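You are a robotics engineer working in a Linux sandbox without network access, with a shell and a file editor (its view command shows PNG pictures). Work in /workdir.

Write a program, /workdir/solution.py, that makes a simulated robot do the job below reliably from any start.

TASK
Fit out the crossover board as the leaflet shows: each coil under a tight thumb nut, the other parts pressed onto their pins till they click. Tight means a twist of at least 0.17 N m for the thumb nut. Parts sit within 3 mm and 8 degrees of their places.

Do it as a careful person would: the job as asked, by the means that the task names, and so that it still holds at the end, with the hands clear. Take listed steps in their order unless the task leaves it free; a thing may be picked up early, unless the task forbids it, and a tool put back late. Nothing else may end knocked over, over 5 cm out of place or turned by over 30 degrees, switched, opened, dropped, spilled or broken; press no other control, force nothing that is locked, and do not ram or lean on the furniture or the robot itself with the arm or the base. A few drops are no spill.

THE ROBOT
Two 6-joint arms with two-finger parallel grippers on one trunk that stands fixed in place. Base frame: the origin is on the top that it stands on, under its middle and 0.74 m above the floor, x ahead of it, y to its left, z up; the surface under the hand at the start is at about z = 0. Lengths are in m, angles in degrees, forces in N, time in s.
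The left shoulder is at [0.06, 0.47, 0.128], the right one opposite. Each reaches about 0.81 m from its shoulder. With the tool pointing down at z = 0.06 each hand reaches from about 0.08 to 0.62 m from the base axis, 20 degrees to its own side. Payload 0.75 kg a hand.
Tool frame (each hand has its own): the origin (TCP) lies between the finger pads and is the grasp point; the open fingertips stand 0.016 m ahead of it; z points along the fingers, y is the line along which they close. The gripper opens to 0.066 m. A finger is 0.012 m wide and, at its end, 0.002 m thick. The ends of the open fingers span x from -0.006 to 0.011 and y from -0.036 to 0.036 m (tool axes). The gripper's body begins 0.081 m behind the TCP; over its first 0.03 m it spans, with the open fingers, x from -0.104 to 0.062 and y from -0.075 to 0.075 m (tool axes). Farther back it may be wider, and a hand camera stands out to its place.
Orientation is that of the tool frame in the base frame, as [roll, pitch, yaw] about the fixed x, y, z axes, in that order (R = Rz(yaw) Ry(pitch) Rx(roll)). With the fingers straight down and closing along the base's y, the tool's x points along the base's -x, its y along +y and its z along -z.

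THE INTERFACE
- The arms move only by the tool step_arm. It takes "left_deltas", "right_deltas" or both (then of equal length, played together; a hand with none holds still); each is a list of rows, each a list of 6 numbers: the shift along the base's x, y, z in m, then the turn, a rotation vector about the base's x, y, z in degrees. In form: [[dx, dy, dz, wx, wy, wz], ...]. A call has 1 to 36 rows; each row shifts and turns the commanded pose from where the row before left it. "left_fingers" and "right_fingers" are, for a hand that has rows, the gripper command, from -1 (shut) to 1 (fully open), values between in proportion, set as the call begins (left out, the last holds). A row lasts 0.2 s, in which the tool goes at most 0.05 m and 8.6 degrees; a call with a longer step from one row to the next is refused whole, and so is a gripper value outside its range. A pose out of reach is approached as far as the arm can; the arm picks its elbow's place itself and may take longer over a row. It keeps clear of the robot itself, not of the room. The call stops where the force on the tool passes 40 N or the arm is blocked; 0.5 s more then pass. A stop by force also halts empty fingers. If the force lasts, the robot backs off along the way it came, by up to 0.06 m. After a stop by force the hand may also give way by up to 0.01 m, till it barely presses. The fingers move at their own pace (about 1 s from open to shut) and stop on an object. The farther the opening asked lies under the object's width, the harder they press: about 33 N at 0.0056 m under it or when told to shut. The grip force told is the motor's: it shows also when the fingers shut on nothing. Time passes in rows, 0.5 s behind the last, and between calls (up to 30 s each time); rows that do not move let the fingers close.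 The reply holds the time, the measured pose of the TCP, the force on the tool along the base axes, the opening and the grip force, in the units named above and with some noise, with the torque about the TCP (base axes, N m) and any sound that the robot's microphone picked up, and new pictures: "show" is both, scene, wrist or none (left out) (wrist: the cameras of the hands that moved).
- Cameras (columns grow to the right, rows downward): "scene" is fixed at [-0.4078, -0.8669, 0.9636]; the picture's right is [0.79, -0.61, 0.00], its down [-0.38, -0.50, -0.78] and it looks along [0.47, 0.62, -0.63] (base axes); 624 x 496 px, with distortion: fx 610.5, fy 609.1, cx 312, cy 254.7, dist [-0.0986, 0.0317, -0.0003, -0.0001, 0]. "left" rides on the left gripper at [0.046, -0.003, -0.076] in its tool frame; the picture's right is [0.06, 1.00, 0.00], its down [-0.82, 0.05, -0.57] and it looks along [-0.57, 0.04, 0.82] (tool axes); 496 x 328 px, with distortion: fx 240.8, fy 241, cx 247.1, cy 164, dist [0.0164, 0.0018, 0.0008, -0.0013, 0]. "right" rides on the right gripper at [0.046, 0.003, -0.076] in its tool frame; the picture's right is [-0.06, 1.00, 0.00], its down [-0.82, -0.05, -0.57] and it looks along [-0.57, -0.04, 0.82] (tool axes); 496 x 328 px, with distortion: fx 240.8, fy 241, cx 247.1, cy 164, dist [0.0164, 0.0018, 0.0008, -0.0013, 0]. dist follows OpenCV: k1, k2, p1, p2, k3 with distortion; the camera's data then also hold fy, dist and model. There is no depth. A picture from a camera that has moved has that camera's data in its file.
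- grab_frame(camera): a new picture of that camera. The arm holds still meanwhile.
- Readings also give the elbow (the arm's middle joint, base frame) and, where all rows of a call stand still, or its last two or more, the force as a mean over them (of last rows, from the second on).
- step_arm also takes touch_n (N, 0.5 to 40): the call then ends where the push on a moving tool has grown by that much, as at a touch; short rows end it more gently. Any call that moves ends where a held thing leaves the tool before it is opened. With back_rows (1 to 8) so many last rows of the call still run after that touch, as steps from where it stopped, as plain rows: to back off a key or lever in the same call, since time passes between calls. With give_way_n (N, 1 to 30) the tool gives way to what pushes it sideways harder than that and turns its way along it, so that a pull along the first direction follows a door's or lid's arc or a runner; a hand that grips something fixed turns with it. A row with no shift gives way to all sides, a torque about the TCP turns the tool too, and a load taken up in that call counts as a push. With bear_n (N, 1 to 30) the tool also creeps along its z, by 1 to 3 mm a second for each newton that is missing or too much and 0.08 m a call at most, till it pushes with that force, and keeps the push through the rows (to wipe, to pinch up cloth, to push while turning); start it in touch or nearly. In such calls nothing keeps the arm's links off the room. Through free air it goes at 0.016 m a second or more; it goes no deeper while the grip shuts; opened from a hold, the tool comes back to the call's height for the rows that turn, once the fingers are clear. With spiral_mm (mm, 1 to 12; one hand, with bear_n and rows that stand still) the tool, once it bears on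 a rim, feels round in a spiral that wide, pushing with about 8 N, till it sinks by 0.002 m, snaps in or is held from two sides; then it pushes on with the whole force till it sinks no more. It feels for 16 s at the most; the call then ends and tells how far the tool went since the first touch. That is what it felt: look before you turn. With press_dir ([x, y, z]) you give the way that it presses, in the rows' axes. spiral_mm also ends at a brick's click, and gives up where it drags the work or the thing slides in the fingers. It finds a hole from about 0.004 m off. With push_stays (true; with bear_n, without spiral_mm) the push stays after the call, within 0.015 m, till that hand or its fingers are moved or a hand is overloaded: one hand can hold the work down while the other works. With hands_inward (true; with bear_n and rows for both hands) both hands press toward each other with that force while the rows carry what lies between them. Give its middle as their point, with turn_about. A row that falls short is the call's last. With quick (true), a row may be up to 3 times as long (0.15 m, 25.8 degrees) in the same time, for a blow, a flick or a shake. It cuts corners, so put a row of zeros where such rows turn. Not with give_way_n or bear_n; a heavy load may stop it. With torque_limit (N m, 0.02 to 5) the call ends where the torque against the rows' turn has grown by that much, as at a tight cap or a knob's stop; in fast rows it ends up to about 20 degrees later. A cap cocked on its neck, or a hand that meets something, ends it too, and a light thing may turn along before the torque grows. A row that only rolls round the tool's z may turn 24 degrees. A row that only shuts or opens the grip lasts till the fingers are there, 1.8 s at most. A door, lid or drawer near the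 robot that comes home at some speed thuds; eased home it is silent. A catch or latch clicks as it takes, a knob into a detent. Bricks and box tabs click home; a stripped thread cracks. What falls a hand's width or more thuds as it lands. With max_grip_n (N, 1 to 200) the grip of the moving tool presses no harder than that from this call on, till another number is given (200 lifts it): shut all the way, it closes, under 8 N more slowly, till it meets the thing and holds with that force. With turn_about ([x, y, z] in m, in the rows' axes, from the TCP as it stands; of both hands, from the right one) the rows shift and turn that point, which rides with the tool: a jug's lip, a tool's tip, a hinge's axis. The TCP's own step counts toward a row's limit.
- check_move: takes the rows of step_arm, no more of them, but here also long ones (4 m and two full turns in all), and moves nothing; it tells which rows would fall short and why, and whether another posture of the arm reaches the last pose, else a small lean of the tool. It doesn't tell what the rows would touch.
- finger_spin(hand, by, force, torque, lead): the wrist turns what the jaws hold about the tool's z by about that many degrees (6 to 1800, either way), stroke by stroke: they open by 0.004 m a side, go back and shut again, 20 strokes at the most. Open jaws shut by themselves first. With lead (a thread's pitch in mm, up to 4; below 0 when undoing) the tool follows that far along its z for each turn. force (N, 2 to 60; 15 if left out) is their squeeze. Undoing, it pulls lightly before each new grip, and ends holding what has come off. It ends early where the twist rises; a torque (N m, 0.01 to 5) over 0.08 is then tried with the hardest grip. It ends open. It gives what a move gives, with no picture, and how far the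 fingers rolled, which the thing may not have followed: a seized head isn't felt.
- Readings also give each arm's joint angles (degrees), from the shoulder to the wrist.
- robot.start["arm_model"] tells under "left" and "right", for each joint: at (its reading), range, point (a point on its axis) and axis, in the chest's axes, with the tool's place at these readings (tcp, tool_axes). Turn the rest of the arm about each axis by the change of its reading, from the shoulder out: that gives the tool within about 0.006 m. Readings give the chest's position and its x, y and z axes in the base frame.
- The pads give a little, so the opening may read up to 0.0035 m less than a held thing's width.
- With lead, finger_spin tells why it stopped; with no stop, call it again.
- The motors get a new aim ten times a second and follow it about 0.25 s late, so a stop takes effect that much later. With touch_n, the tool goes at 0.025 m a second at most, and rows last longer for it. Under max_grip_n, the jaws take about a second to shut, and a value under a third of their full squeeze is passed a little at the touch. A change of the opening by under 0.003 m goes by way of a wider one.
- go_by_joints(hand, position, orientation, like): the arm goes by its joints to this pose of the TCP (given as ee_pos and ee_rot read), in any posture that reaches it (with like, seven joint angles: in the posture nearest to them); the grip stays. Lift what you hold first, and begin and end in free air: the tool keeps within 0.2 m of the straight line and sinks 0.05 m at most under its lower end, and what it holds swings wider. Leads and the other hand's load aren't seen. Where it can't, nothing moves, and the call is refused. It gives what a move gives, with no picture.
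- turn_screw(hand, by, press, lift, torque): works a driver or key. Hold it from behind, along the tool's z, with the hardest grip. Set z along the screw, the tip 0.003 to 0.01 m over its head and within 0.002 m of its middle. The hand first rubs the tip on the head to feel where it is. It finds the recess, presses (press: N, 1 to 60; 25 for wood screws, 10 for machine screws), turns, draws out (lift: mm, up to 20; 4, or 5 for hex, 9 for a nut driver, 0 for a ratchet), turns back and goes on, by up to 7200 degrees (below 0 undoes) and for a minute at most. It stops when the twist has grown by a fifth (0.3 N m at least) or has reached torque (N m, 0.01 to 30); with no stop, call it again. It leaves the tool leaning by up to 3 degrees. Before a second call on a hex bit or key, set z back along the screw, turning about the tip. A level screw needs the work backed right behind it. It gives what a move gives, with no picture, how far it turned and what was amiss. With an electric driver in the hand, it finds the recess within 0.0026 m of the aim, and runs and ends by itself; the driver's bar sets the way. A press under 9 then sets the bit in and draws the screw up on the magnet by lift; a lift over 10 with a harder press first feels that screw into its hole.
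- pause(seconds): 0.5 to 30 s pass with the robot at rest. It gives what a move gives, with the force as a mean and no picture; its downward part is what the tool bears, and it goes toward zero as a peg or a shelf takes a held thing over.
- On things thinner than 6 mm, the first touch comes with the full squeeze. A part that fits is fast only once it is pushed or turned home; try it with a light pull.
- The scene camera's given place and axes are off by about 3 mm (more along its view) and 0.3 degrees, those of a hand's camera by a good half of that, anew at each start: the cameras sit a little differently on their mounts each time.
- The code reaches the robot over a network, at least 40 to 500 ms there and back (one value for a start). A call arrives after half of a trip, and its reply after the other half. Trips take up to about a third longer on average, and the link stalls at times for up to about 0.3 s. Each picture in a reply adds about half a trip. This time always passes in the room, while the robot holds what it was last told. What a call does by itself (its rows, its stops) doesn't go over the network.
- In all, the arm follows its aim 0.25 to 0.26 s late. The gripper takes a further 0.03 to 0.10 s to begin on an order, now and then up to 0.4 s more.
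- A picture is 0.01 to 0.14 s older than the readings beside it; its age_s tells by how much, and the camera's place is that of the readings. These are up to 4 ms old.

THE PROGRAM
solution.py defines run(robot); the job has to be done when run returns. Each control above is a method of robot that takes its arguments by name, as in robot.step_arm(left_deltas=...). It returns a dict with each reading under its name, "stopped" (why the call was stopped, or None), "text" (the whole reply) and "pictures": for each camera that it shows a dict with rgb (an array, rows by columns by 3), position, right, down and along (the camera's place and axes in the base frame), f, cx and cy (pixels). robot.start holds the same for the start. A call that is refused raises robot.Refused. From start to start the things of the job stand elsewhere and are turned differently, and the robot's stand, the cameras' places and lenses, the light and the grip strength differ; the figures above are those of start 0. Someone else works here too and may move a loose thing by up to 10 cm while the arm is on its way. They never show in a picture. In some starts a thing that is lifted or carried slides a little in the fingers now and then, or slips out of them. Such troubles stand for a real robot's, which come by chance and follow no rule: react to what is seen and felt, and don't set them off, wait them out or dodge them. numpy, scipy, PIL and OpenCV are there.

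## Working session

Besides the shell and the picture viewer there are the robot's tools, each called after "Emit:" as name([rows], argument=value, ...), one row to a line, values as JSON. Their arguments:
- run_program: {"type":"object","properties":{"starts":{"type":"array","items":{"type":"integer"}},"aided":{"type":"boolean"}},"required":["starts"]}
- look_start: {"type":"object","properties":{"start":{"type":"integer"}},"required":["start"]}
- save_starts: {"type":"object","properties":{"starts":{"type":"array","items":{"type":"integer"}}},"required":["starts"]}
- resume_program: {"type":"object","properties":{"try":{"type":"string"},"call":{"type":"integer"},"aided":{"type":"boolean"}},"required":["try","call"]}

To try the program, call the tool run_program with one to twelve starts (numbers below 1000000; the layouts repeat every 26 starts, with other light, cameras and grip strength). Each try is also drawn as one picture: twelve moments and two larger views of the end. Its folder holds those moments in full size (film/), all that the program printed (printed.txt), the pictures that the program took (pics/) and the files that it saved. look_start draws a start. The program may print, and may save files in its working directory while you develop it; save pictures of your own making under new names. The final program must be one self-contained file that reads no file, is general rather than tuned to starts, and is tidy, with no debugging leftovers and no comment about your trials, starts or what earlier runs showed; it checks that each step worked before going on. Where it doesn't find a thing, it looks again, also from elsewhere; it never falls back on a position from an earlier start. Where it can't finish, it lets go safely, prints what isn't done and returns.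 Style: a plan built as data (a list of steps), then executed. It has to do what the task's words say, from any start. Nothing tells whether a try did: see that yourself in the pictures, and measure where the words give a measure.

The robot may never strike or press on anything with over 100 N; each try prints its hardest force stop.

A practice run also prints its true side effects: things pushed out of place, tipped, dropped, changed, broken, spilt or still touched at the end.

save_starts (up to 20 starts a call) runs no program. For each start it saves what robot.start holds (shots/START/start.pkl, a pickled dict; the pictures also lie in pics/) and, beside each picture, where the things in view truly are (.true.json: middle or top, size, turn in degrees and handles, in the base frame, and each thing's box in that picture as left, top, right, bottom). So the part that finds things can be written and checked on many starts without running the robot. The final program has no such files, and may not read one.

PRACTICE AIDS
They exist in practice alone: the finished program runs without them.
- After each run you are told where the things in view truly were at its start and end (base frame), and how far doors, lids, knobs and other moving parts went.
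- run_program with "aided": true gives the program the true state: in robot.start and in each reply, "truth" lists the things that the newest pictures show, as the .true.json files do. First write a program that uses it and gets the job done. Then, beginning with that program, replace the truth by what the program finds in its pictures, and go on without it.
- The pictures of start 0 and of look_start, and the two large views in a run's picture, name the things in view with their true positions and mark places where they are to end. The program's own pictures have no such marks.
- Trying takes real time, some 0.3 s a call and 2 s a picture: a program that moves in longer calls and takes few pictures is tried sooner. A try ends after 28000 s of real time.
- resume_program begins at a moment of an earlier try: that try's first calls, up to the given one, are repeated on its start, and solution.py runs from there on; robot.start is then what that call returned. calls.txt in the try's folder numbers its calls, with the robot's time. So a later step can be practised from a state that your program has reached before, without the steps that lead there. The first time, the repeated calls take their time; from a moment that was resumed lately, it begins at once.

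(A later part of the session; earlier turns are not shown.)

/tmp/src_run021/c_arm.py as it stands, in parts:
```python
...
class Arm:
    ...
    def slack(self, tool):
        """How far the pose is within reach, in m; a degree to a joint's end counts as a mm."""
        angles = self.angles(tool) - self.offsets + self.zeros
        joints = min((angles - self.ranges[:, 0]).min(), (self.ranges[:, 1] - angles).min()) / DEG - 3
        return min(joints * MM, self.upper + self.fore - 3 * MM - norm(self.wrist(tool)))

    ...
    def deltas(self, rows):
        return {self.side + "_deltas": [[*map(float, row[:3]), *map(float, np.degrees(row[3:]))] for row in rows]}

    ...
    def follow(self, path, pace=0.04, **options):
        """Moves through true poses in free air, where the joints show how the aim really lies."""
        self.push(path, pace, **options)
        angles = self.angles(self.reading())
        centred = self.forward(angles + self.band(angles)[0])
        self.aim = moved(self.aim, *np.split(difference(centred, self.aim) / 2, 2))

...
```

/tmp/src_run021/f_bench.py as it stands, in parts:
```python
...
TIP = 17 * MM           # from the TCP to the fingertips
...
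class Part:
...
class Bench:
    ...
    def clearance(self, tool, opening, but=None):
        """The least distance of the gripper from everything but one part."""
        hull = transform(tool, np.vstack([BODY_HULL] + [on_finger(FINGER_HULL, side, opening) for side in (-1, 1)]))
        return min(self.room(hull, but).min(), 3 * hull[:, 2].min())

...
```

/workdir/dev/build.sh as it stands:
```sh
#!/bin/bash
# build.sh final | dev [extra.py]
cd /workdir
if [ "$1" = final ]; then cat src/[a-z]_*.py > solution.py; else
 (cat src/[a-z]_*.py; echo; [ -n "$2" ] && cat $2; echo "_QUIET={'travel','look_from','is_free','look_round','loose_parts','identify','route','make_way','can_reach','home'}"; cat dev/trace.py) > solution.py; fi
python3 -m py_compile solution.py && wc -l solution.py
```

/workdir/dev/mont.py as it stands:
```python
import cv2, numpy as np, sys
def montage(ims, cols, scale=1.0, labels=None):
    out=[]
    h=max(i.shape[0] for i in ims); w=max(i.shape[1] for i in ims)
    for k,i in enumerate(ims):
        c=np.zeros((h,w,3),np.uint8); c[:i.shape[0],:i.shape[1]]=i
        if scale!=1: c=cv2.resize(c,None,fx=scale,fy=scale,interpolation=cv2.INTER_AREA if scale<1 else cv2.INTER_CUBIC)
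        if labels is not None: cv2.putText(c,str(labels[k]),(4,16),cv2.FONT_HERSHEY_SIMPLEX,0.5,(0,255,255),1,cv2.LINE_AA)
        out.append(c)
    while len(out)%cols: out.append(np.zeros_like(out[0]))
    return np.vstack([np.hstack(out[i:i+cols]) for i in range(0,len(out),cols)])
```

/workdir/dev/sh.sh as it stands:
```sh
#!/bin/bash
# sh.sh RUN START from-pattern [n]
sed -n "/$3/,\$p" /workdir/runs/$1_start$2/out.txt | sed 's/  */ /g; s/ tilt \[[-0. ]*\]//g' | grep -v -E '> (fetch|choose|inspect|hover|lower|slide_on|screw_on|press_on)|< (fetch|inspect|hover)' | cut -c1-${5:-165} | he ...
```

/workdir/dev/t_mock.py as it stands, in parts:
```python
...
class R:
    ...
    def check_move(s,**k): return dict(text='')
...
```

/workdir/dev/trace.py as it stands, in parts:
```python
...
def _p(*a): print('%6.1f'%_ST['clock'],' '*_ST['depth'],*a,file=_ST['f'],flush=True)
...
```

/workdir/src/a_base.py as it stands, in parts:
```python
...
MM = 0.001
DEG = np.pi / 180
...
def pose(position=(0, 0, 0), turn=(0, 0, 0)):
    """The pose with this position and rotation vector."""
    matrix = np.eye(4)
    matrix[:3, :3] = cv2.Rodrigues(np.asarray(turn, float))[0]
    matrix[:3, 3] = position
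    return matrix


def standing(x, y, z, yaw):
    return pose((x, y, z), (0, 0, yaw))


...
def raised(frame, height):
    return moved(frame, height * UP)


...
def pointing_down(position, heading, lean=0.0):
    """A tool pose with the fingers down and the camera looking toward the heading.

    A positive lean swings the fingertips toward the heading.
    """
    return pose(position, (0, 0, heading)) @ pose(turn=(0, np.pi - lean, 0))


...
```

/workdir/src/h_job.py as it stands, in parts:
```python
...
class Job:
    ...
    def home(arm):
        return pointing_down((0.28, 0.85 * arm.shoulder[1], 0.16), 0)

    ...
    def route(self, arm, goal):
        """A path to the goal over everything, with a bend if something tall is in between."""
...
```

```bash
cd /workdir; grep -h -o "heard: [a-z ,]*" runs/02[13]_start*/out.txt | sort | uniq -c; dev/sh.sh 023 14 "> tighten tighten the thumb nut at L2" 120 150 | grep -A45 -m1 "the torque grew"; echo; dev/sh.sh 023 25 "> tighten tighten the thumb nut at L1" 120 150 | grep -A22 -m1 "the torque grew";  echo; dev/sh.sh 021 7 "> tighten tighten the thumb nut at L3" 120 150 | grep -A22 -m1 "the torque grew"
```

```text
      1 heard: pop
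    164 heard: snap
      6 heard: thud
 758.7 274. l 35 {'torque_limit': 0.12} [359.9 30.1 62.9] t [0.3 0.1] h149.2 F 3.1 -4.4 2.9 Tz 0.0 w24.0 23.0 row 35 (left hand): the torque grew by t
 758.7 > pull_tight left
 760.5 275. l 5 [359.9 30.1 63. ] t [0.3 0.1] h149.3 F -3.1 5.2 -11.9 Tz -0.01 w24.0 23.0 
 761.8 276. l 2 [359.9 30.1 63. ] t [0.2 0.1] h146.1 F 4.2 -6.6 -8.9 Tz 0.23 w24.1 23.3 
 763.0 277. l 2 [360. 30.1 63.3] t [0.2 0.1] h140.7 F 0.0 -1.2 -8.6 Tz 0.18 w23.8 23.0 
 763.0 < pull_tight False
 764.9 278. l 5 o36 [361. 27.5 68.1] t [ 0.2 -0.6] h140.4 F 11.0 -15.0 -0.4 Tz -0.05 w36.0 0.1 
 768.9 279. l 16 [361.3 27.4 67.5] t [-1. -0.6] h97.2 F 12.6 -17.7 0.1 Tz 0.0 w36.0 0.0 
 770.7 280. l 5 [362.1 26.9 74.6] t [-0.4 -1.2] h99.2 F -0.5 1.4 -2.0 Tz -0.01 w36.0 0.1 
 772.8 281. l 6 [359.9 29.8 68.8] t [-0.5 -0.1] h99.3 F -4.0 7.1 -3.4 Tz 0.0 w36.0 0.0 
 772.8 settle [-1.4 2.4 -3.5 0.6 -1. 2. ] -> [-0. 0.1 -4.8 0.1 -0.5 -0.1] 2
 774.0 282. l 1 o0 [360.1 29.7 69.1] t [-0.4 -0.2] h99.2 F -4.2 5.4 0.1 Tz -0.11 w23.6 23.8 
 775.8 283. l 5 [360.1 29.6 69. ] t [-0.5 -0.3] h99.1 F 5.2 -6.4 0.1 Tz -0.07 w23.6 23.2 
 777.1 284. l 35 {'torque_limit': 0.12} [360.1 29.5 69.1] t [-0.5 -0.4] h92.8 F 3.2 -3.3 1.6 Tz -0.23 w23.3 22.4 row 3 (left hand): the torque grew by
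 777.1 > pull_tight left
 778.9 285. l 5 [360.1 29.5 69.1] t [-0.4 -0.3] h93.3 F 4.1 -4.9 -8.7 Tz -0.08 w23.2 23.0 
 780.1 286. l 2 [360.1 29.5 69.3] t [-0.5 -0.5] h90.5 F 1.7 -2.8 -9.7 Tz 0.2 w23.3 23.1 
 781.3 287. l 2 [360.1 29.4 69.5] t [-0.5 -0.5] h86.3 F 2.7 -5.5 -7.7 Tz 0.29 w23.7 23.2 
 782.5 288. l 2 [360. 28.9 69.6] t [-0.7 -0.8] h81.0 F -4.2 6.2 -13.1 Tz 0.28 w23.8 23.5 
 783.7 289. l 2 [359.8 28.2 70.2] t [-1. -0.9] h76.0 F -8.9 10.9 -14.7 Tz 0.25 w23.8 22.6 
 784.9 290. l 2 [359. 27.2 71.1] t [-1. -1.1] h69.7 F 0.7 -2.1 -10.4 Tz 0.1 w23.4 22.6 
 786.1 291. l 2 [358.3 26.4 71.1] t [-1.2 -1.3] h64.9 F 0.9 -2.0 -10.0 Tz 0.18 w22.9 23.1 
 787.4 292. l 2 [357.6 26. 71.2] t [-1.1 -1.3] h60.6 F 6.7 -11.1 -7.4 Tz 0.24 w22.9 22.9 
 789.1 293. l 2 [352.5 22.4 74.1] t [-1.3 -1.4] h53.3 F 4.7 -6.5 2.6 Tz -0.03 w0.0 17.8 row 2 (left hand): the held thing left the tool; the commanded
 790.1 294. l 2 [352. 21.8 74.3] t [-1.1 -1.3] h53.1 F 1.8 -1.8 2.1 Tz 0.05 w0.0 18.2 row 1 (left hand): the held thing left the tool; the commanded p
 791.7 295. l 4 [351.5 21.4 74.1] t [-1.5 -1.5] h42.5 F 2.8 -5.1 2.6 Tz -0.02 w0.0 18.4 
 792.9 296. l 2 [351.5 21.4 74.1] t [-1.6 -1.6] h37.6 F 2.7 -4.4 1.9 Tz -0.02 w0.0 17.4 
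 794.1 297. l 2 [351.3 21.7 74.1] t [-1.6 -1.6] h32.4 F 2.3 -5.8 2.2 Tz 0.01 w0.0 18.0 
 795.4 298. l 2 [351.4 21.7 74.1] t [-1.7 -1.6] h27.4 F 1.0 -1.2 0.7 Tz 0.03 w0.0 18.4 
 796.6 299. l 2 [351.2 21.8 74.1] t [-1.8 -1.6] h22.5 F 1.7 -1.4 -0.6 Tz 0.06 w0.0 18.0 
 796.6 < pull_tight True
 796.6 > release left
 798.5 300. l 5 o11 [351.1 21.1 76.8] t [-2.1 -2. ] h22.3 F -1.1 1.7 -5.6 Tz 0.02 w11.0 0.0 
 801.0 301. l 8 [352.4 18. 125.6] t [-1.8 -3. ] h22.6 F 9.4 -14.8 4.5 Tz 0.01 w11.0 0.1 
 801.0 < attempt True
 801.0 > attempt slide on the thumb nut at L3
 801.0 move left cost 14.1 lean -0 w25 relay [255.8 -1.9 22. ] yaw -15.1 cpu 2.3
 809.0 302. l 18 o66 [282.6 224.7 73.7] t [-0.3 -0.3] h-40.4 F -1.6 2.4 -1.0 Tz 0.01 w66.0 0.0 
 809.0 303. look 48
 809.0 find_at 1.00 [280.3 224.8 -0.2] yaw 3.7 moved [-1. -0.5 0. ]
 809.0 > grip G(left w25 c1.6) thumb nut@[280.3 224.8 -0.2] yaw 3.7
 811.9 304. l 8 o36 [280.2 225. 41.3] t [-0.4 -0.2] h-41.2 F -0.9 1.0 -0.2 Tz 0.03 w35.9 0.1 
 813.8 305. l 5 [280.2 224.9 37.9] t [-0.3 0.3] h-41.6 F -5.3 4.8 -1.6 Tz 0.03 w35.9 0.0 
 813.8 settle [ 0.1 -0.3 -4.7 0.2 -0.4 -0.1] -> [ 0.1 -0.1 -1.3 -0.3 -0.3 0.3] 1
 816.2 306. l 8 [280.4 223.7 21. ] t [-0.1 0. ] h-41.0 F 0.3 -0.2 -0.4 Tz 0.03 w35.9 0.1 
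 818.0 307. l 5 [280.5 224. 21. ] t [-0.1 0. ] h-41.0 F -1.6 1.6 -2.2 Tz 0.05 w35.9 0.1 

 800.4 309. l 35 {'torque_limit': 0.12} [309. 160.8 71. ] t [ 0.4 -0.5] h158.1 F 1.0 -1.1 -0.4 Tz -0.19 w23.3 32.1 row 35 (left hand): the torque grew
 800.4 > pull_tight left
 802.0 310. l 5 [309. 160.9 71.1] t [ 0.5 -0.4] h158.5 F -1.4 0.5 -9.1 Tz -0.11 w23.3 32.3 
 803.0 311. l 2 [309. 160.8 71.3] t [ 0.4 -0.4] h156.4 F 2.0 -2.7 -7.7 Tz 0.32 w23.3 32.1 
 804.0 312. l 2 [309.3 160.5 71.5] t [ 0.5 -0.6] h151.3 F 1.8 -3.7 -9.8 Tz 0.31 w23.3 31.9 
 805.0 313. l 2 [309.8 159.8 71.4] t [ 0.4 -0.9] h145.3 F 0.1 -0.8 -13.7 Tz 0.06 w23.0 31.5 
 805.0 < pull_tight False
 806.7 314. l 5 o36 [306.7 160.8 72. ] t [ 0. -0.1] h146.4 F 1.1 -1.9 -2.8 Tz -0.02 w36.1 0.1 
 810.5 315. l 16 [309.2 159. 74.8] t [-0.5 -0.8] h101.9 F 4.8 -6.0 -0.5 Tz -0.02 w36.1 0.0 
 812.1 316. l 5 [308.2 160.3 72.7] t [-0.6 -0.7] h104.8 F -0.9 0.3 -3.3 Tz 0.01 w36.1 0.0 
 813.8 317. l 5 [307.4 161. 72.2] t [-0.3 -0.3] h104.3 F 0.3 -0.5 -3.5 Tz 0.02 w36.1 0.0 
 813.8 settle [-2.2 2.7 -4.8 0.9 -0.5 1.8] -> [-0.5 0.6 -2.2 0.3 -0.3 -0.6] 2
 814.8 318. l 1 o0 [306.4 160.6 72.3] t [-0.3 -0.2] h104.0 F 0.0 0.0 -0.3 Tz -0.03 w23.1 31.4 
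 816.5 319. l 5 [306.4 160.6 72.3] t [-0.3 -0.2] h103.9 F 0.5 -0.8 0.3 Tz -0.09 w23.1 31.9 
 817.7 320. l 35 {'torque_limit': 0.12} [306.4 160.8 72.4] t [-0.6 -0.3] h93.7 F 1.0 -0.5 0.4 Tz -0.18 w23.1 31.8 row 3 (left hand): the torque grew b
 817.7 > pull_tight left
 819.3 321. l 5 [306.4 160.8 72.5] t [-0.6 -0.3] h93.9 F 1.6 -2.4 -7.6 Tz -0.07 w23.1 31.3 
 820.3 322. l 2 [306.4 160.7 72.6] t [-0.5 -0.4] h91.9 F 1.7 -3.6 -5.9 Tz 0.3 w23.1 32.5 
 821.3 323. l 2 [306.3 160.3 72.7] t [-0.4 -0.4] h87.2 F 0.1 -4.1 -9.5 Tz 0.33 w23.2 32.2 
 822.3 324. l 2 [306.7 160. 73.1] t [-0.6 -0.6] h82.1 F -3.2 3.1 -10.9 Tz 0.3 w23.5 31.7 
 823.4 325. l 2 [305.8 158.8 73.1] t [-0.6 -0.7] h75.4 F -0.3 -2.3 -10.2 Tz 0.03 w23.1 32.1 
 824.4 326. l 2 [305.1 158.2 73.5] t [-0.6 -0.8] h70.9 F -0.8 -1.8 -10.1 Tz 0.14 w22.9 32.6 
 825.4 327. l 2 [304.8 157.4 73.5] t [-0.9 -1. ] h65.9 F 0.3 -3.8 -8.2 Tz 0.2 w23.2 32.1 

1080.4 415. r 35 {'torque_limit': 0.12} [356.8 -29.2 59.1] t [0. 0.1] h-177.7 F 3.0 5.4 1.9 Tz -0.1 w23.2 21.8 row 4 (right hand): the torque grew by 
1080.4 > pull_tight right
1082.0 416. r 5 [356.8 -29.3 59.2] t [0. 0.1] h-177.2 F -3.0 -3.3 -10.7 Tz -0.15 w23.2 22.4 
1083.0 417. r 2 [356.7 -29.3 59.4] t [0.1 0. ] h179.8 F -4.6 -6.6 -11.9 Tz 0.19 w23.3 22.8 
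1084.1 418. r 2 [356.8 -29.2 59.5] t [ 0.4 -0.1] h175.1 F 1.8 1.2 -7.4 Tz 0.26 w23.3 22.0 
1085.2 419. r 2 [357. -29.2 59.7] t [ 0.4 -0.1] h170.4 F -2.6 -3.8 -12.3 Tz 0.28 w23.7 22.0 
1086.2 420. r 2 [357.5 -29.1 59.7] t [ 0.6 -0.1] h165.2 F 4.5 3.5 -9.0 Tz 0.29 w23.7 22.0 
1087.2 421. r 2 [358.6 -29.9 59.7] t [ 0.5 -0. ] h159.7 F 5.9 6.5 -6.8 Tz 0.2 w24.2 22.4 
1088.3 422. r 2 [361.1 -31.3 62.2] t [ 0.7 -0.3] h153.6 F 1.6 -0.9 -5.9 Tz 0.07 w22.6 22.3 
1089.3 423. r 2 [361.8 -32.1 62.2] t [ 0.6 -0.3] h148.9 F -1.7 -4.9 -8.8 Tz 0.09 w22.6 21.6 
1090.5 424. r 2 [369.3 -37.9 62.8] t [ 1.3 -0.9] h142.1 F 5.3 -0.5 -2.9 Tz 0.0 w0.0 2.2 
1091.3 425. r 2 [369.5 -37.5 63. ] t [ 1.3 -0.8] h142.0 F 5.1 4.5 2.3 Tz 0.0 w0.0 17.4 row 1 (right hand): the held thing left the tool; the commanded
1092.8 426. r 4 [370.1 -38.1 62.9] t [ 1.5 -1. ] h131.8 F -1.3 -3.0 -0.8 Tz 0.03 w0.0 16.9 
1093.8 427. r 2 [369.9 -37.9 62.9] t [ 1.7 -1.2] h126.7 F -1.7 -3.7 -1.1 Tz 0.0 w0.0 17.0 
1094.8 428. r 2 [369.7 -37.9 63.1] t [ 1.6 -1.2] h121.8 F -2.4 -2.6 -0.3 Tz 0.04 w0.0 16.7 
1095.9 429. r 2 [370.4 -38.2 63.2] t [ 1.8 -1.2] h116.8 F -2.0 -3.6 -0.4 Tz 0.0 w0.0 17.0 
1096.9 430. r 2 [369.6 -38.6 64.5] t [ 1.7 -1.4] h111.8 F -8.4 -10.2 -1.5 Tz 0.03 w0.0 17.3 
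1096.9 < pull_tight True
1096.9 > release right
1098.5 431. r 5 o11 [370.5 -38.4 68.1] t [ 2.2 -1.7] h111.7 F 3.9 4.9 -3.6 Tz -0.02 w10.9 0.0 
1101.0 432. r 9 [372.3 -36.5 129.8] t [ 3. -0.7] h111.8 F 7.1 9.1 2.7 Tz 0.0 w10.9 0.1 
1101.0 < attempt True
1101.0 > attempt press on the cement resistor at R1
```

```bash
cd /workdir; dev/sh.sh 023 19 "press on the cement resistor at R2" 90 200
```

```text
 901.0 > attempt press on the cement resistor at R2
 901.0 move right cost 33.8 lean -0 w22 relay [133.1 50. 0. ] yaw -69.6 cpu 2.9
 901.0 move right cost 33.8 lean -0 w22 relay [133.1 50. 0. ] yaw -39.6 cpu 3.0
 901.0 move right cost 33.8 lean -0 w22 relay [133.1 50. 0. ] yaw -99.6 cpu 3.0
 910.2 380. r 26 [ 281.5 -398.5 161.7] t [ 0.2 -0.1] h-0.2 F 1.9 1.1 -1.5 Tz -0.01 w65.8 0.2 
 910.2 ! fetch there is no room to grip it
 910.2 ! press_on there is no room to grip it
 910.2 > recover
 912.2 381. l 5 [279.2 397.6 167.8] t [0.2 1. ] h1.3 F -2.5 0.7 -5.3 Tz 0.01 w33.8 0.0 
 913.8 382. r 5 [ 281.4 -398.5 161.9] t [ 0.2 -0.1] h-0.2 F -2.0 -1.2 -1.9 Tz -0.03 w65.8 0.1 
 913.8 > examine cement resistor@[ -2.9 -76.7 0.1] yaw 2.6
 913.8 find_fallen 0 None
 913.8 TRUTH [-0.006, -0.074, 0.017] 2.0 0
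 913.8 > survey
 919.8 383. r 26 o66 [137.5 -58. 218.5] t [ -2. -11.5] h79.2 F -1.5 -3.8 -4.6 Tz -0.01 w65.8 0.0 
 919.8 384. look 54
 922.6 385. r 10 o66 [ 278.8 -110.8 220.6] t [ -6.4 -10.2] h58.9 F 0.1 -0.3 -1.2 Tz 0.04 w65.8 0.0 
 922.6 386. look 55
 925.3 387. r 10 o66 [ 388.7 -206.2 219.2] t [-9.3 -7.5] h38.9 F 7.2 5.3 3.6 Tz -0.02 w65.8 0.1 
 925.3 388. look 56
 928.1 389. r 10 o66 [ 455.9 -334.8 219.6] t [-11.3 -4. ] h19.0 F 1.1 1.4 0.2 Tz -0.05 w65.8 0.1 
 928.1 390. look 57
 931.1 391. r 10 o66 [ 479.7 -462.1 219.9] t [-11.9 -0. ] h1.0 F 10.1 -0.3 3.7 Tz -0.01 w65.8 0.0 
 931.1 392. look 58
 934.6 393. r 13 o66 [ 279.1 -454.1 219.7] t [-17.4 -1.3] h4.0 F -1.7 -0.8 -3.0 Tz 0.0 w65.8 0.1 
 934.6 394. look 59
 937.4 395. r 10 o66 [ 256. -369. 222.] t [-15.9 -8. ] h27.1 F 3.3 1.3 0.6 Tz 0.02 w65.8 0.1 
 937.4 396. look 60
 940.2 397. r 10 o66 [ 204.6 -303.5 219. ] t [-11.4 -13.5] h49.2 F 0.1 0.8 -1.4 Tz -0.02 w65.8 0.0 
 940.2 398. look 61
 943.0 399. r 10 o66 [ 130.5 -261.9 220.3] t [ -5.8 -16.7] h71.3 F -0.4 -1.8 -2.4 Tz -0.01 w65.8 0.1 
 943.0 400. look 62
 945.9 401. r 10 o66 [ 48.7 -250.2 220.3] t [ 0.9 -17.8] h92.7 F 0.5 1.3 -0.9 Tz 0.02 w65.8 0.1 
 945.9 402. look 63
 948.7 403. r 10 o66 [ -29. -268.5 219.8] t [ 7. -16.2] h114.0 F 0.1 1.5 -1.2 Tz 0.0 w65.8 0.0 
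 948.7 404. look 64
 956.4 405. r 34 [ 280.6 -401.1 160.9] t [0. 0.1] h-0.4 F 2.3 0.6 1.2 Tz -0.02 w65.8 0.0 
 962.4 406. l 26 o66 [141.3 56.1 222.3] t [-2.1 11.4] h-78.9 F 0.3 -1.0 0.0 Tz -0.02 w66.0 0.1 
 962.4 407. look 65
 965.1 408. l 10 o66 [277.2 111.1 221.7] t [-6. 10.1] h-58.8 F -4.8 9.3 -4.6 Tz -0.04 w66.0 0.1 
 965.1 409. look 66
 967.9 410. l 10 o66 [385.2 205.3 221. ] t [-9.3 7.3] h-38.8 F -6.5 6.6 -5.2 Tz -0.04 w66.0 0.0 
 967.9 411. look 67
 970.7 412. l 10 o66 [457.7 335.1 217.6] t [-11.3 4. ] h-19.1 F 3.4 -0.5 -0.1 Tz 0.05 w66.0 0.0 
 970.7 413. look 68
 973.6 414. l 10 o66 [479. 463. 218.6] t [-12.1 0.3] h-0.9 F -5.3 -0.1 -5.0 Tz -0.01 w66.0 0.0 
 973.6 415. look 69
 977.0 416. l 13 o66 [281.3 452.1 220.3] t [-17.5 1.2] h-4.3 F 0.6 0.1 -0.5 Tz 0.03 w66.0 0.0 
 977.0 417. look 70
 979.9 418. l 10 o66 [255.8 370.7 221.7] t [-15.8 8. ] h-27.0 F -1.6 1.1 -1.1 Tz -0.03 w66.0 0.1 
 979.9 419. look 71
 982.6 420. l 10 o66 [204.1 303.1 220.7] t [-11.5 13.3] h-49.1 F 1.0 -2.0 2.2 Tz 0.07 w66.0 0.0 
 982.6 421. look 72
 985.4 422. l 10 o66 [131.8 262.2 220.8] t [-5.7 16.6] h-71.2 F 0.6 -0.6 -0.2 Tz 0.0 w66.0 0.0 
 985.4 423. look 73
 988.2 424. l 10 o66 [ 48.8 249.4 219.5] t [ 1.1 17.8] h-92.6 F -0.7 -2.7 1.6 Tz 0.06 w66.0 0.1 
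 988.2 425. look 74
 991.5 426. l 12 o66 [-29.6 269.4 219.5] t [ 7.1 16.3] h-114.2 F 1.9 1.2 -2.5 Tz -0.02 w66.0 0.0 
 991.5 427. look 75
 991.5 found cement resistor@[ -2.9 -75.6 -0.2] yaw 1.3
 991.5 > examine cement resistor@[ -2.9 -75.6 -0.2] yaw 1.3
 991.5 find_fallen 0 None
 991.5 TRUTH [-0.006, -0.074, 0.017] 2.0 0
 991.5 > survey
1019.4 428. l 34 [279.9 400.2 159.9] t [-0.2 0.1] h0.1 F 2.5 -0.8 0.6 Tz 0.06 w66.0 0.1 
1024.9 429. r 24 o66 [249.1 -96. 220.3] t [ -5.3 -10.6] h63.0 F -3.8 -6.7 -5.2 Tz -0.01 w65.8 0.0 
1024.9 430. look 76
1027.8 431. r 10 o66 [ 365.8 -184.9 218.8] t [-8.8 -8.3] h43.1 F -0.7 -2.7 -2.6 Tz 0.01 w65.8 0.0 
1027.8 432. look 77
1030.6 433. r 10 o66 [ 446.4 -306.3 221.1] t [-11. -4.7] h22.8 F -8.9 -3.5 -6.5 Tz 0.02 w65.8 0.0 
1030.6 434. look 78
1033.4 435. r 10 o66 [ 480.7 -447.5 218.5] t [-11.9 -0.7] h3.1 F 7.6 1.0 3.1 Tz -0.01 w65.8 0.1 
1033.4 436. look 79
1036.4 437. r 10 o66 [ 464.1 -578.4 221.9] t [-11.5 3.2] h-15.0 F -3.8 1.5 -1.3 Tz -0.01 w65.8 0.1 
1036.4 438. look 80
1039.9 439. r 13 o66 [ 275.9 -515.1 220.4] t [-17. 3.7] h-11.9 F 1.9 -0.6 -1.2 Tz 0.0 w65.8 0.1 
1039.9 440. look 81
1042.8 441. r 10 o66 [ 277.3 -427.4 219.4] t [-17.6 -3.6] h11.3 F 0.0 -1.2 -2.1 Tz 0.02 w65.8 0.0 
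1042.8 442. look 82
1045.6 443. r 10 o66 [ 244.6 -350.2 219.6] t [-14.9 -9.6] h32.7 F 1.6 1.3 1.6 Tz -0.02 w65.8 0.1 
1045.6 444. look 83
1048.4 445. r 10 o66 [ 187.8 -291.9 219.3] t [-10.3 -14.6] h55.0 F 1.1 1.7 0.0 Tz 0.03 w65.8 0.0 
1048.4 446. look 84
1051.2 447. r 10 o66 [ 107.7 -254.9 220. ] t [ -4.1 -17.3] h77.1 F 0.5 -0.8 -1.7 Tz -0.03 w65.8 0.1 
1051.2 448. look 85
1053.8 449. r 9 o66 [ 28. -252.1 220. ] t [ 2.6 -17.4] h98.3 F 0.3 -0.7 -1.4 Tz -0.04 w65.8 0.0 
1053.8 450. look 86
1060.7 451. r 30 [ 280.2 -399.3 161.4] t [0.1 0.1] h-0.2 F -2.1 0.1 -1.7 Tz 0.02 w65.8 0.0 
1066.3 452. l 24 o66 [249.9 96.2 219.7] t [-5.3 10.6] h-62.9 F -3.4 6.1 -4.0 Tz -0.05 w66.0 0.1 
1066.3 453. look 87
```

```bash
cd /workdir; ls runs/023_start19 | head; grep -n "check_move" runs/023_start19/calls.txt | tail -5 | cut -c1-300; sed -n 375,385p runs/023_start19/calls.txt | cut -c1-250; cat dev/t_plan.py; cat dev/data.py | head -60
```

```text
calls.txt
film
film.png
log.pkl
out.txt
pics
printed.txt
solution.py
281:281 657.7 s check_move
371:371 862.5 s check_move
374:374 869.0 s check_move
390:390 904.3 s check_move
392:392 910.7 s check_move
375 873.2 s step_arm
376 873.2 s grab_frame
377 878.0 s step_arm
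378 879.7 s step_arm
379 882.5 s step_arm
380 883.5 s step_arm
381 885.7 s step_arm
382 890.5 s step_arm
383 890.5 s grab_frame
384 892.7 s step_arm
385 894.6 s step_arm
from data import *
import json
def truth(s):
    R=fake(s); T={}
    for cam in ('scene','left','right'):
        for t in json.load(open(f'/workdir/shots/{s}/pics/000_{cam}.true.json'))['things']: T[(t['name'],tuple(t['centre']))]=t
    return R,list(T.values())
FALL=sys.argv[1]=='fall'
for s in map(int,sys.argv[2:]):
    R,T=truth(s); t0=time.time(); rng=np.random.default_rng(s)
    job=Job(R); b=job.bench
    scene=View(R.start['pictures']['scene'])
    b.set_board(search_board(scene,standing(0.3,0,BOARD_TOP,-90*DEG),0.2,np.arange(-30,31,3)*DEG,3*MM))
    for t in T:
        if t['name'] in KINDS: b.parts.append(Part(t['name'],true_frame(t)))
        if t['name']=='leaflet': y=(t['yaw']+90)*DEG; b.set_leaflet(standing(*t['centre'][:2],0,y)@pose((-0.0965,0,0)))
    out=[]
    for st in PLAN:
        if st.action not in ('slide_on','press_on'): continue
        place=b.place(st.place)
        if st.name=='thumb nut': place=raised(place,(STUDS[st.place]-8)*MM)
        loose=[p for p in b.parts if p.name==st.name and not p.place]
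        if not loose: out.append(st.place+':-'); continue
        o=st.place+':'
        if FALL:
            p=loose[0]; loose=[p]; k=p.kind; tilts=list(k.rests[1:])+[(0,180)]*(st.name=='thumb nut')
            for _ in range(100):
                tilt=tilts[rng.integers(len(tilts))]; u=rng.random(); spot=(u*p.frame[:3,3]+(1-u)*place[:3,3]+rng.normal(0,0.03,3))*(1,1,0); spot[2]=b.level(spot)
                f=standing(*spot,rng.uniform(0,6.28))@k.stances(tilt)[0]
                if b.room(transform(f,k.shape.points)+0.002*UP,p).min()>0.002: break
            p.frame=f; o+=f"[{'B' if spot[2] else ''}{tilt[0]},{tilt[1]}]"
        if os.environ.get('ONLY') and os.environ['ONLY']!=st.name+st.place: loose[0].frame=place; loose[0].place=st.place; continue
        for i in range(6):
            m=next(job.planner.moves(loose,place),None)
            if m is None:
                pickle.dump(dict(s=s,board=b.board,leaflet=b.leaflet,parts=[(p.name,p.frame,p.place) for p in b.parts],i=b.parts.index(loose[0]),place=place),open(f'/tmp/none_{s}_{st.place}_{st.name[:3]}.pkl','wb'))
                o+='NONE(room %.0f, %s)'%(1000*b.room(transform(loose[0].frame,loose[0].kind.shape.points)+0.008*UP,loose[0]).min(),loose[0].middle[:2]); loose[0].frame=place; loose[0].place=st.place; break
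            lean=np.degrees(lean_of(m.grasp.tool(m.part.frame)))
            o+=f"{m.grasp.arm.side[0]}{m.cost:.0f}"+(f"/{lean:.0f}" if abs(lean)>1 else '')+('' if m.is_last else '>' if m.goal[2,3]>0.02 and b.level(m.goal[:3,3]) else 'T>'); m.part.frame=m.goal
            if m.is_last: m.part.place=st.place; break
        out.append(o)
    print(s,' '.join(out),'%.0fs'%(time.time()-t0),flush=True)
import pickle,sys,glob,os,time
sys.path.insert(0,'/workdir/dev')
for _f in sorted(glob.glob('/workdir/src/[a-z]_*.py')): exec(compile(open(_f).read(),_f,'exec'))
from mont import montage
np.set_printoptions(suppress=True,linewidth=170,precision=2)
STARTS=[0,1,3,4,5,6,7,10,11,19,24,25]
def fake(s):
    class R: start=pickle.load(open(f'/workdir/shots/{s}/start.pkl','rb'))
    return R
def view_of(e,R):
    p=dict(R.start['pictures'][e['side']]); p['rgb']=e['rgb']
    v=View(p); v.told=e['told']; v.opening=e['opening']; v.camera=e['camera']; v.tool=e['tool']; v.mask_fingers(e['mount']); v.e=e
    return v
def load(s,run='010'):
    R=fake(s if s<28 else s%26); L=pickle.load(open(f'/workdir/runs/{run}_start{s}/log.pkl','rb'))
    return R,L
def true_frame(t): return standing(*t['centre'][:2],0,t['yaw']*DEG)
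def inview(v,t):
    c=np.array(t['centre'])
    ring=c+np.array([[i*t['size'][0]/1.6,j*t['size'][0]/1.6,k*t['size'][2]/2] for i in(-1,1) for j in (-1,1) for k in (-1,1)])
    return v.sees(v.project(ring)).all()
def crop(v,shape,frames,size=160,k=0.8,label=None):
    c=transform(frames[0],shape.middle); depth=(c-v.camera[:3,3])@v.camera[:3,2]; half=v.lens[0,0]/depth*np.ptp(shape.points,axis=0).max()*k
    p=v.project(c); z=size/2/half
    M=np.array([[z,0,size/2-z*p[0]],[0,z,size/2-z*p[1]]])
    im=cv2.warpAffine(v.rgb,M,(size,size),flags=cv2.INTER_CUBIC); im=np.ascontiguousarray((np.clip(im/255,0,1)**0.7*255).astype(np.uint8)[...,::-1])
    for f,col in zip(frames,((0,255,0),(0,0,255),(255,0,255))):
        pts,_,rim=shape.outline(f,v)
        for q in v.project(transform(f,pts))@M[:,:2].T+M[:,2]: cv2.circle(im,tuple(np.round(q).astype(int).tolist()),0,col,-1)
    if label: cv2.putText(im,label,(2,12),0,0.4,(0,255,255),1,cv2.LINE_AA)
    return im
def view2(e,start):
    p=dict(start['pictures'][e['side']]); p['rgb']=cv2.imdecode(e['png'],1)
    v=View(p); v.told=e['told']; v.opening=e['opening']; v.camera=e['camera']; v.tool=e['tool']; v.mask_fingers(e['mount']); v.e=e
    return v
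def views(run,s):
    L=pickle.load(open(f'/workdir/runs/{run}_start{s}/log.pkl','rb'))
    return [e for e in L if e['tag']=='view'],L[-1]
def bgr(v): return np.ascontiguousarray(v.rgb[...,::-1].astype(np.uint8))
def draw(v,shape,f,im=None,col=(0,255,0)):
    im=bgr(v) if im is None else im
    pts,_,rim=shape.outline(f,v)
    for q in v.project(transform(f,pts)): cv2.circle(im,tuple(np.round(q).astype(int).tolist()),0,col,-1)
    return im
```

View /workdir/runs/023_start19/film.png

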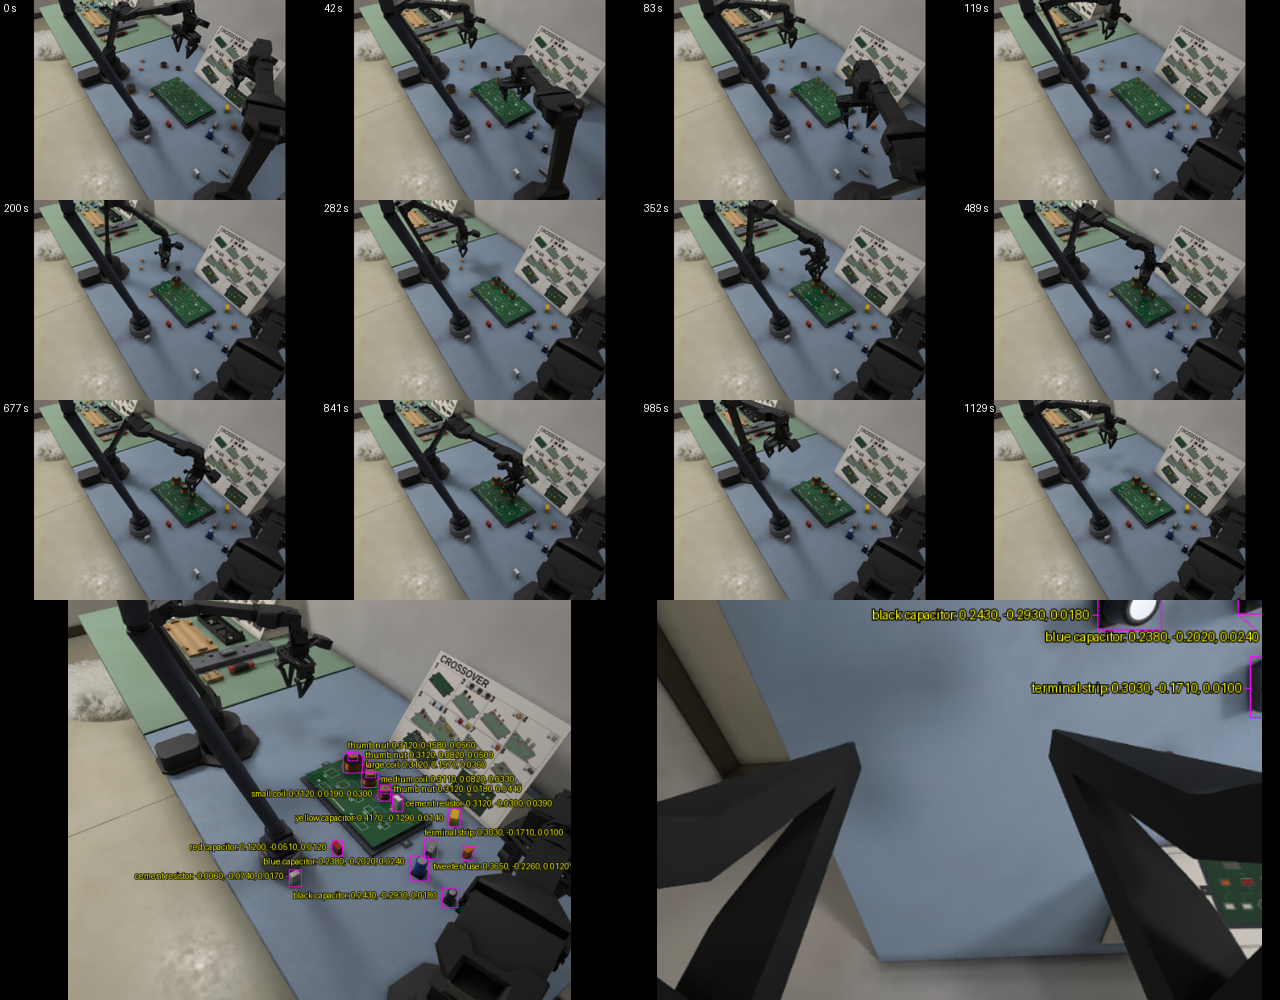

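```bash
cd /workdir; cat > dev/x8.py <<'E'

def run(robot):
    job=Job(robot); arm=job.arms[1]
    arm.follow(job.route(arm,job.home(arm)))
    part=Part('cement resistor',standing(-0.005,-0.074,0,2*DEG))
    texts=set()
    for height in (8,22):
      for heading in (-178,-133,-98,-88,-78,-43,-8,2,12,47,82,92,102,137,172):
        out=f'z{height} h{heading:5d} '
        for lean in (-45,-30,-15,0,15,30,45,55):
            tool=pointing_down((-0.005,-0.074,height*MM),heading*DEG,lean*DEG)@pose((0,0,-TIP))
            sl=arm.slack(tool); cl=job.bench.clearance(tool,0.033)
            if sl<-0.004 or cl<-0.03: out+=f'| {lean:3d} s{sl*1000:4.0f} c{cl*1000:4.0f}   '; continue
            aims=[arm.aim,raised(tool,0.05),tool]
            t=robot.check_move(**arm.deltas(map(difference,aims[1:],aims)))['text']
            bad='fall short' in t
            if bad and len(texts)<14: texts.add(f'{height} {heading} {lean}: '+t[:420])
            out+=f'| {lean:3d} s{sl*1000:4.0f} c{cl*1000:4.0f} {"no" if bad else "OK"}'
        _p(out)
    for t in texts: _p(t)
E
dev/build.sh dev dev/x8.py
```

```text
1695 solution.py
```

Emit:
run_program(starts=[19], aided=true)

```text
start 19: the program ran to its end; ended at 17 s after 209 calls; force stops 0; side effects: none; picture: runs/024_start19/film.png
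truly, at the start (base frame, m): large coil middle [0.085, 0.261, 0.014], turned 170.0 degrees; medium coil middle [0.359, 0.352, 0.011], turned 61.0 degrees; small coil middle [0.416, 0.279, 0.008], turned 152.0 degrees; thumb nut middle [0.156, 0.163, 0.007], turned 39.0 degrees; thumb nut middle [0.225, 0.401, 0.007], turned -73.0 degrees; thumb nut middle [0.275, 0.47, 0.007], turned 110.0 degrees; blue capacitor middle [0.238, -0.202, 0.024], turned -163.0 degrees; black capacitor middle [0.243, -0.293, 0.018], turned -79.0 degrees; yellow capacitor middle [0.417, -0.129, 0.014], turned -144.0 degrees; red capacitor middle [0.12, -0.051, 0.012], turned -91.0 degrees; tweeter fuse middle [0.365, -0.226, 0.012], turned -178.0 degrees; cement resistor middle [-0.006, -0.074, 0.017], turned 2.0 degrees; cement resistor middle [0.07, -0.312, 0.017], turned 87.0 degrees; terminal strip middle [0.303, -0.171, 0.01], turned 27.0 degrees; terminal strip middle [0.167, -0.367, 0.01], turned 99.0 degrees; leaflet middle [0.568, -0.008, 0.133], turned -91.0 degrees
truly, at the end (base frame, m): large coil middle [0.085, 0.261, 0.014], turned 170.0 degrees; medium coil middle [0.359, 0.352, 0.011], turned 61.0 degrees; small coil middle [0.416, 0.279, 0.008], turned 152.0 degrees; thumb nut middle [0.156, 0.163, 0.007], turned 39.0 degrees; thumb nut middle [0.225, 0.401, 0.007], turned -73.0 degrees; thumb nut middle [0.275, 0.47, 0.007], turned 110.0 degrees; blue capacitor middle [0.238, -0.202, 0.024], turned -163.0 degrees; black capacitor middle [0.243, -0.293, 0.018], turned -79.0 degrees; yellow capacitor middle [0.417, -0.129, 0.014], turned -144.0 degrees; red capacitor middle [0.12, -0.051, 0.012], turned -91.0 degrees; tweeter fuse middle [0.365, -0.226, 0.012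], turned -178.0 degrees; cement resistor middle [-0.006, -0.074, 0.017], turned 2.0 degrees; cement resistor middle [0.07, -0.312, 0.017], turned 87.0 degrees; terminal strip middle [0.303, -0.171, 0.01], turned 27.0 degrees; leaflet middle [0.568, -0.008, 0.133], turned -91.0 degrees
```

```bash
cd /workdir; tail -n +2 runs/024_start19/out.txt | cut -c8-
```

```text
 z8 h -178 | -45 s  34 c  -8 no| -30 s  41 c -10 no| -15 s  46 c -21 no|   0 s  41 c -18 no|  15 s  41 c -20 no|  30 s  45 c -17 no|  45 s  39 c -11 no|  55 s  35 c -12 no
 z8 h -133 | -45 s  32 c   7 no| -30 s  27 c   5 no| -15 s  30 c  -5 no|   0 s  41 c -17 no|  15 s  33 c -20 no|  30 s  28 c -33   |  45 s  24 c -36   |  55 s  16 c -36   
 z8 h  -98 | -45 s   6 c   9 no| -30 s   3 c  15 no| -15 s  18 c  -3 no|   0 s   9 c -13 no|  15 s   6 c -30   |  30 s   4 c -18 no|  45 s   5 c -23 no|  55 s  -2 c -27 no
 z8 h  -88 | -45 s   1 c   9 no| -30 s  -2 c  15 no| -15 s   3 c  -0 no|   0 s  -1 c -20 no|  15 s  -2 c -29 no|  30 s  -3 c -17 no|  45 s  -3 c -25 no|  55 s  -5 c -28   
 z8 h  -78 | -45 s  -1 c   9 no| -30 s  -3 c  12 OK| -15 s  -4 c   1 OK|   0 s  -5 c -15   |  15 s  -6 c -29   |  30 s  -6 c -20   |  45 s  -6 c -30   |  55 s  -6 c -28   
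 z8 h  -43 | -45 s  21 c   4 no| -30 s  17 c   2 no| -15 s  26 c  -6 no|   0 s  30 c -19 no|  15 s  22 c -29 no|  30 s  18 c -32   |  45 s  18 c -33   |  55 s   7 c -30 no
 z8 h   -8 | -45 s  43 c  -9 no| -30 s  40 c -10 no| -15 s  37 c -17 no|   0 s  41 c -18 no|  15 s  44 c -13 no|  30 s  38 c -16 no|  45 s  31 c -11 no|  55 s  25 c -11 no
 z8 h    2 | -45 s  39 c -12 no| -30 s  45 c -16 no| -15 s  41 c -20 no|   0 s  41 c -18 no|  15 s  46 c -21 no|  30 s  41 c -11 no|  45 s  34 c  -8 no|  55 s  29 c  -5 no
 z8 h   12 | -45 s  36 c -16 no| -30 s  42 c -18 no| -15 s  44 c -22 no|   0 s  41 c -19 no|  15 s  43 c -18 no|  30 s  44 c  -8 no|  45 s  38 c  -2 no|  55 s  33 c   1 no
 z8 h   47 | -45 s  24 c -34   | -30 s  33 c -35   | -15 s  42 c -24 no|   0 s  41 c -17 no|  15 s  30 c -11 no|  30 s  27 c   7 OK|  45 s  32 c   5 OK|  55 s  32 c   2 OK
 z8 h   82 | -45 s  10 c -26 no| -30 s  28 c -18 no| -15 s  39 c -16 no|   0 s  41 c -13 no|  15 s  21 c -21 no|  30 s   3 c   5 OK|  45 s   6 c   5 OK|  55 s  11 c   2 OK
 z8 h   92 | -45 s   9 c -27 no| -30 s  27 c -19 no| -15 s  39 c -15 no|   0 s  41 c  -5 no|  15 s  20 c -19 no|  30 s  -2 c   9 OK|  45 s   1 c   5 OK|  55 s   1 c   2 OK
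 z8 h  102 | -45 s   8 c -32   | -30 s  27 c -24 no| -15 s  38 c -10 no|   0 s  41 c   0 no|  15 s  20 c -17 no|  30 s  -3 c   8 OK|  45 s  -1 c   5 no|  55 s  -5 c   2   
 z8 h  137 | -45 s  18 c -32   | -30 s  31 c -29 no| -15 s  40 c -32   |   0 s  41 c -18 no|  15 s  26 c -14 no|  30 s  17 c   4 no|  45 s  21 c   5 no|  55 s  26 c   2 no
 z8 h  172 | -45 s  31 c -11 no| -30 s  38 c -15 no| -15 s  44 c -15 no|   0 s  41 c -18 no|  15 s  37 c -17 no|  30 s  40 c -12 no|  45 s  43 c  -9 no|  55 s  35 c  -6 no
 z22 h -178 | -45 s  36 c  -6 no| -30 s  42 c  -8 no| -15 s  47 c -17 no|   0 s  43 c -21 no|  15 s  43 c -22 no|  30 s  46 c -14 no|  45 s  41 c  -9 no|  55 s  36 c  -8 no
 z22 h -133 | -45 s  33 c   7 no| -30 s  29 c   5 no| -15 s  33 c  -7 no|   0 s  43 c -18 no|  15 s  34 c -20 no|  30 s  28 c -32   |  45 s  23 c -39   |  55 s  15 c -37   
 z22 h  -98 | -45 s   5 c  17 no| -30 s   6 c  15 no| -15 s  18 c  -3 no|   0 s   9 c -15 no|  15 s   6 c -16 no|  30 s   5 c -18 no|  45 s   5 c -23 no|  55 s  -4 c -26 no
 z22 h  -88 | -45 s  -2 c  16 no| -30 s   1 c  15 no| -15 s   3 c   1 no|   0 s  -1 c -20 no|  15 s  -2 c -16 no|  30 s  -3 c -17 no|  45 s  -2 c -25 no|  55 s  -6 c -28   
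 z22 h  -78 | -45 s  -4 c  13 no| -30 s  -0 c  12 OK| -15 s  -4 c   1 OK|   0 s  -5 c -15   |  15 s  -6 c -16   |  30 s  -6 c -20   |  45 s  -6 c -30   |  55 s  -7 c -34   
 z22 h  -43 | -45 s  22 c   4 no| -30 s  19 c   2 no| -15 s  28 c  -4 no|   0 s  30 c -20 no|  15 s  22 c -25 no|  30 s  19 c -32   |  45 s  16 c -33   |  55 s   6 c -29 no
 z22 h   -8 | -45 s  45 c  -6 no| -30 s  42 c -10 no| -15 s  40 c -14 no|   0 s  43 c -17 no|  15 s  46 c -14 no|  30 s  40 c -16 no|  45 s  32 c  -8 no|  55 s  27 c  -7 no
 z22 h    2 | -45 s  41 c  -9 no| -30 s  46 c -14 no| -15 s  43 c -22 no|   0 s  43 c -21 no|  15 s  47 c -17 no|  30 s  42 c -10 no|  45 s  36 c  -5 no|  55 s  31 c  -4 no
 z22 h   12 | -45 s  37 c -16 no| -30 s  44 c -17 no| -15 s  47 c -21 no|   0 s  43 c -23 no|  15 s  45 c -22 no|  30 s  45 c  -9 no|  45 s  39 c  -2 no|  55 s  35 c   1 no
 z22 h   47 | -45 s  23 c -38   | -30 s  35 c -34   | -15 s  43 c -21 no|   0 s  43 c -18 no|  15 s  33 c  -7 OK|  30 s  29 c   7 OK|  45 s  33 c  11 OK|  55 s  35 c  12 OK
 z22 h   82 | -45 s   9 c -26 no| -30 s  27 c -18 no| -15 s  40 c -13 no|   0 s  43 c -14 no|  15 s  24 c -20 no|  30 s   6 c   5 OK|  45 s   5 c  22 OK|  55 s  15 c  22 OK
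 z22 h   92 | -45 s   7 c -27 no| -30 s  26 c -19 no| -15 s  40 c -16 no|   0 s  43 c  -9 no|  15 s  23 c -19 no|  30 s   1 c   8 OK|  45 s  -2 c  21 OK|  55 s   3 c  22 OK
 z22 h  102 | -45 s   7 c -32   | -30 s  26 c -24 no| -15 s  40 c -10 no|   0 s  43 c   3 no|  15 s  22 c -22 no|  30 s  -0 c   9 OK|  45 s  -4 c  18 OK|  55 s  -4 c  18 OK
 z22 h  137 | -45 s  16 c -29 no| -30 s  32 c -29 no| -15 s  41 c -26 no|   0 s  43 c -16 no|  15 s  28 c -16 no|  30 s  19 c   4 no|  45 s  22 c   8 no|  55 s  30 c   9 no
 z22 h  172 | -45 s  32 c  -9 no| -30 s  40 c -16 no| -15 s  46 c -14 no|   0 s  43 c -17 no|  15 s  40 c -14 no|  30 s  42 c -10 no|  45 s  45 c  -6 no|  55 s  37 c  -5 no
 8 -133 15: right hand would fall short: row 1, 2 (row 1: joint 6 at its end (1 is at the shoulder); short by 0.133 m and 40.0 degrees; no clear posture reaches the last pose from here)
 8 -178 30: right hand would fall short: row 1, 2 (row 1: joint 6 at its end (1 is at the shoulder); short by 0.167 m and 68.0 degrees; no clear posture reaches the last pose from here)
 8 -178 -30: right hand would fall short: row 1, 2 (row 1: joint 6 at its end (1 is at the shoulder); short by 0.228 m and 90.0 degrees; no clear posture reaches the last pose from here)
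 8 -178 0: right hand would fall short: row 1, 2 (row 1: joint 6 at its end (1 is at the shoulder); short by 0.198 m and 79.0 degrees; no clear posture reaches the last pose from here)
 8 -178 45: right hand would fall short: row 1, 2 (row 1: joint 6 at its end (1 is at the shoulder); short by 0.153 m and 62.0 degrees; no clear posture reaches the last pose from here)
 8 -178 -15: right hand would fall short: row 1, 2 (row 1: joint 6 at its end (1 is at the shoulder); short by 0.213 m and 85.0 degrees; no clear posture reaches the last pose from here)
 8 -133 -15: right hand would fall short: row 1, 2 (row 1: joint 6 at its end (1 is at the shoulder); short by 0.153 m and 46.0 degrees; no clear posture reaches the last pose from here)
 8 -98 -45: right hand would fall short: row 1, 2 (row 1: joint 6 at its end (1 is at the shoulder); short by 0.08 m and 19.0 degrees; another posture of the arm reaches the last pose)
 8 -178 55: right hand would fall short: row 1, 2 (row 1: joint 6 at its end (1 is at the shoulder); short by 0.144 m and 59.0 degrees; no clear posture reaches the last pose from here)
 8 -133 -45: right hand would fall short: row 1, 2 (row 1: joint 6 at its end (1 is at the shoulder); short by 0.172 m and 53.0 degrees; another posture of the arm reaches the last pose)
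 8 -178 15: right hand would fall short: row 1, 2 (row 1: joint 6 at its end (1 is at the shoulder); short by 0.183 m and 74.0 degrees; no clear posture reaches the last pose from here)
 8 -178 -45: right hand would fall short: row 1, 2 (row 1: joint 6 at its end (1 is at the shoulder); short by 0.24 m and 94.0 degrees; no clear posture reaches the last pose from here)
 8 -133 0: right hand would fall short: row 1, 2 (row 1: joint 6 at its end (1 is at the shoulder); short by 0.143 m and 43.0 degrees; no clear posture reaches the last pose from here)
 8 -133 -30: right hand would fall short: row 1, 2 (row 1: joint 6 at its end (1 is at the shoulder); short by 0.163 m and 49.0 degrees; another posture of the arm reaches the last pose)
 cpu 1.0589673389999998
```

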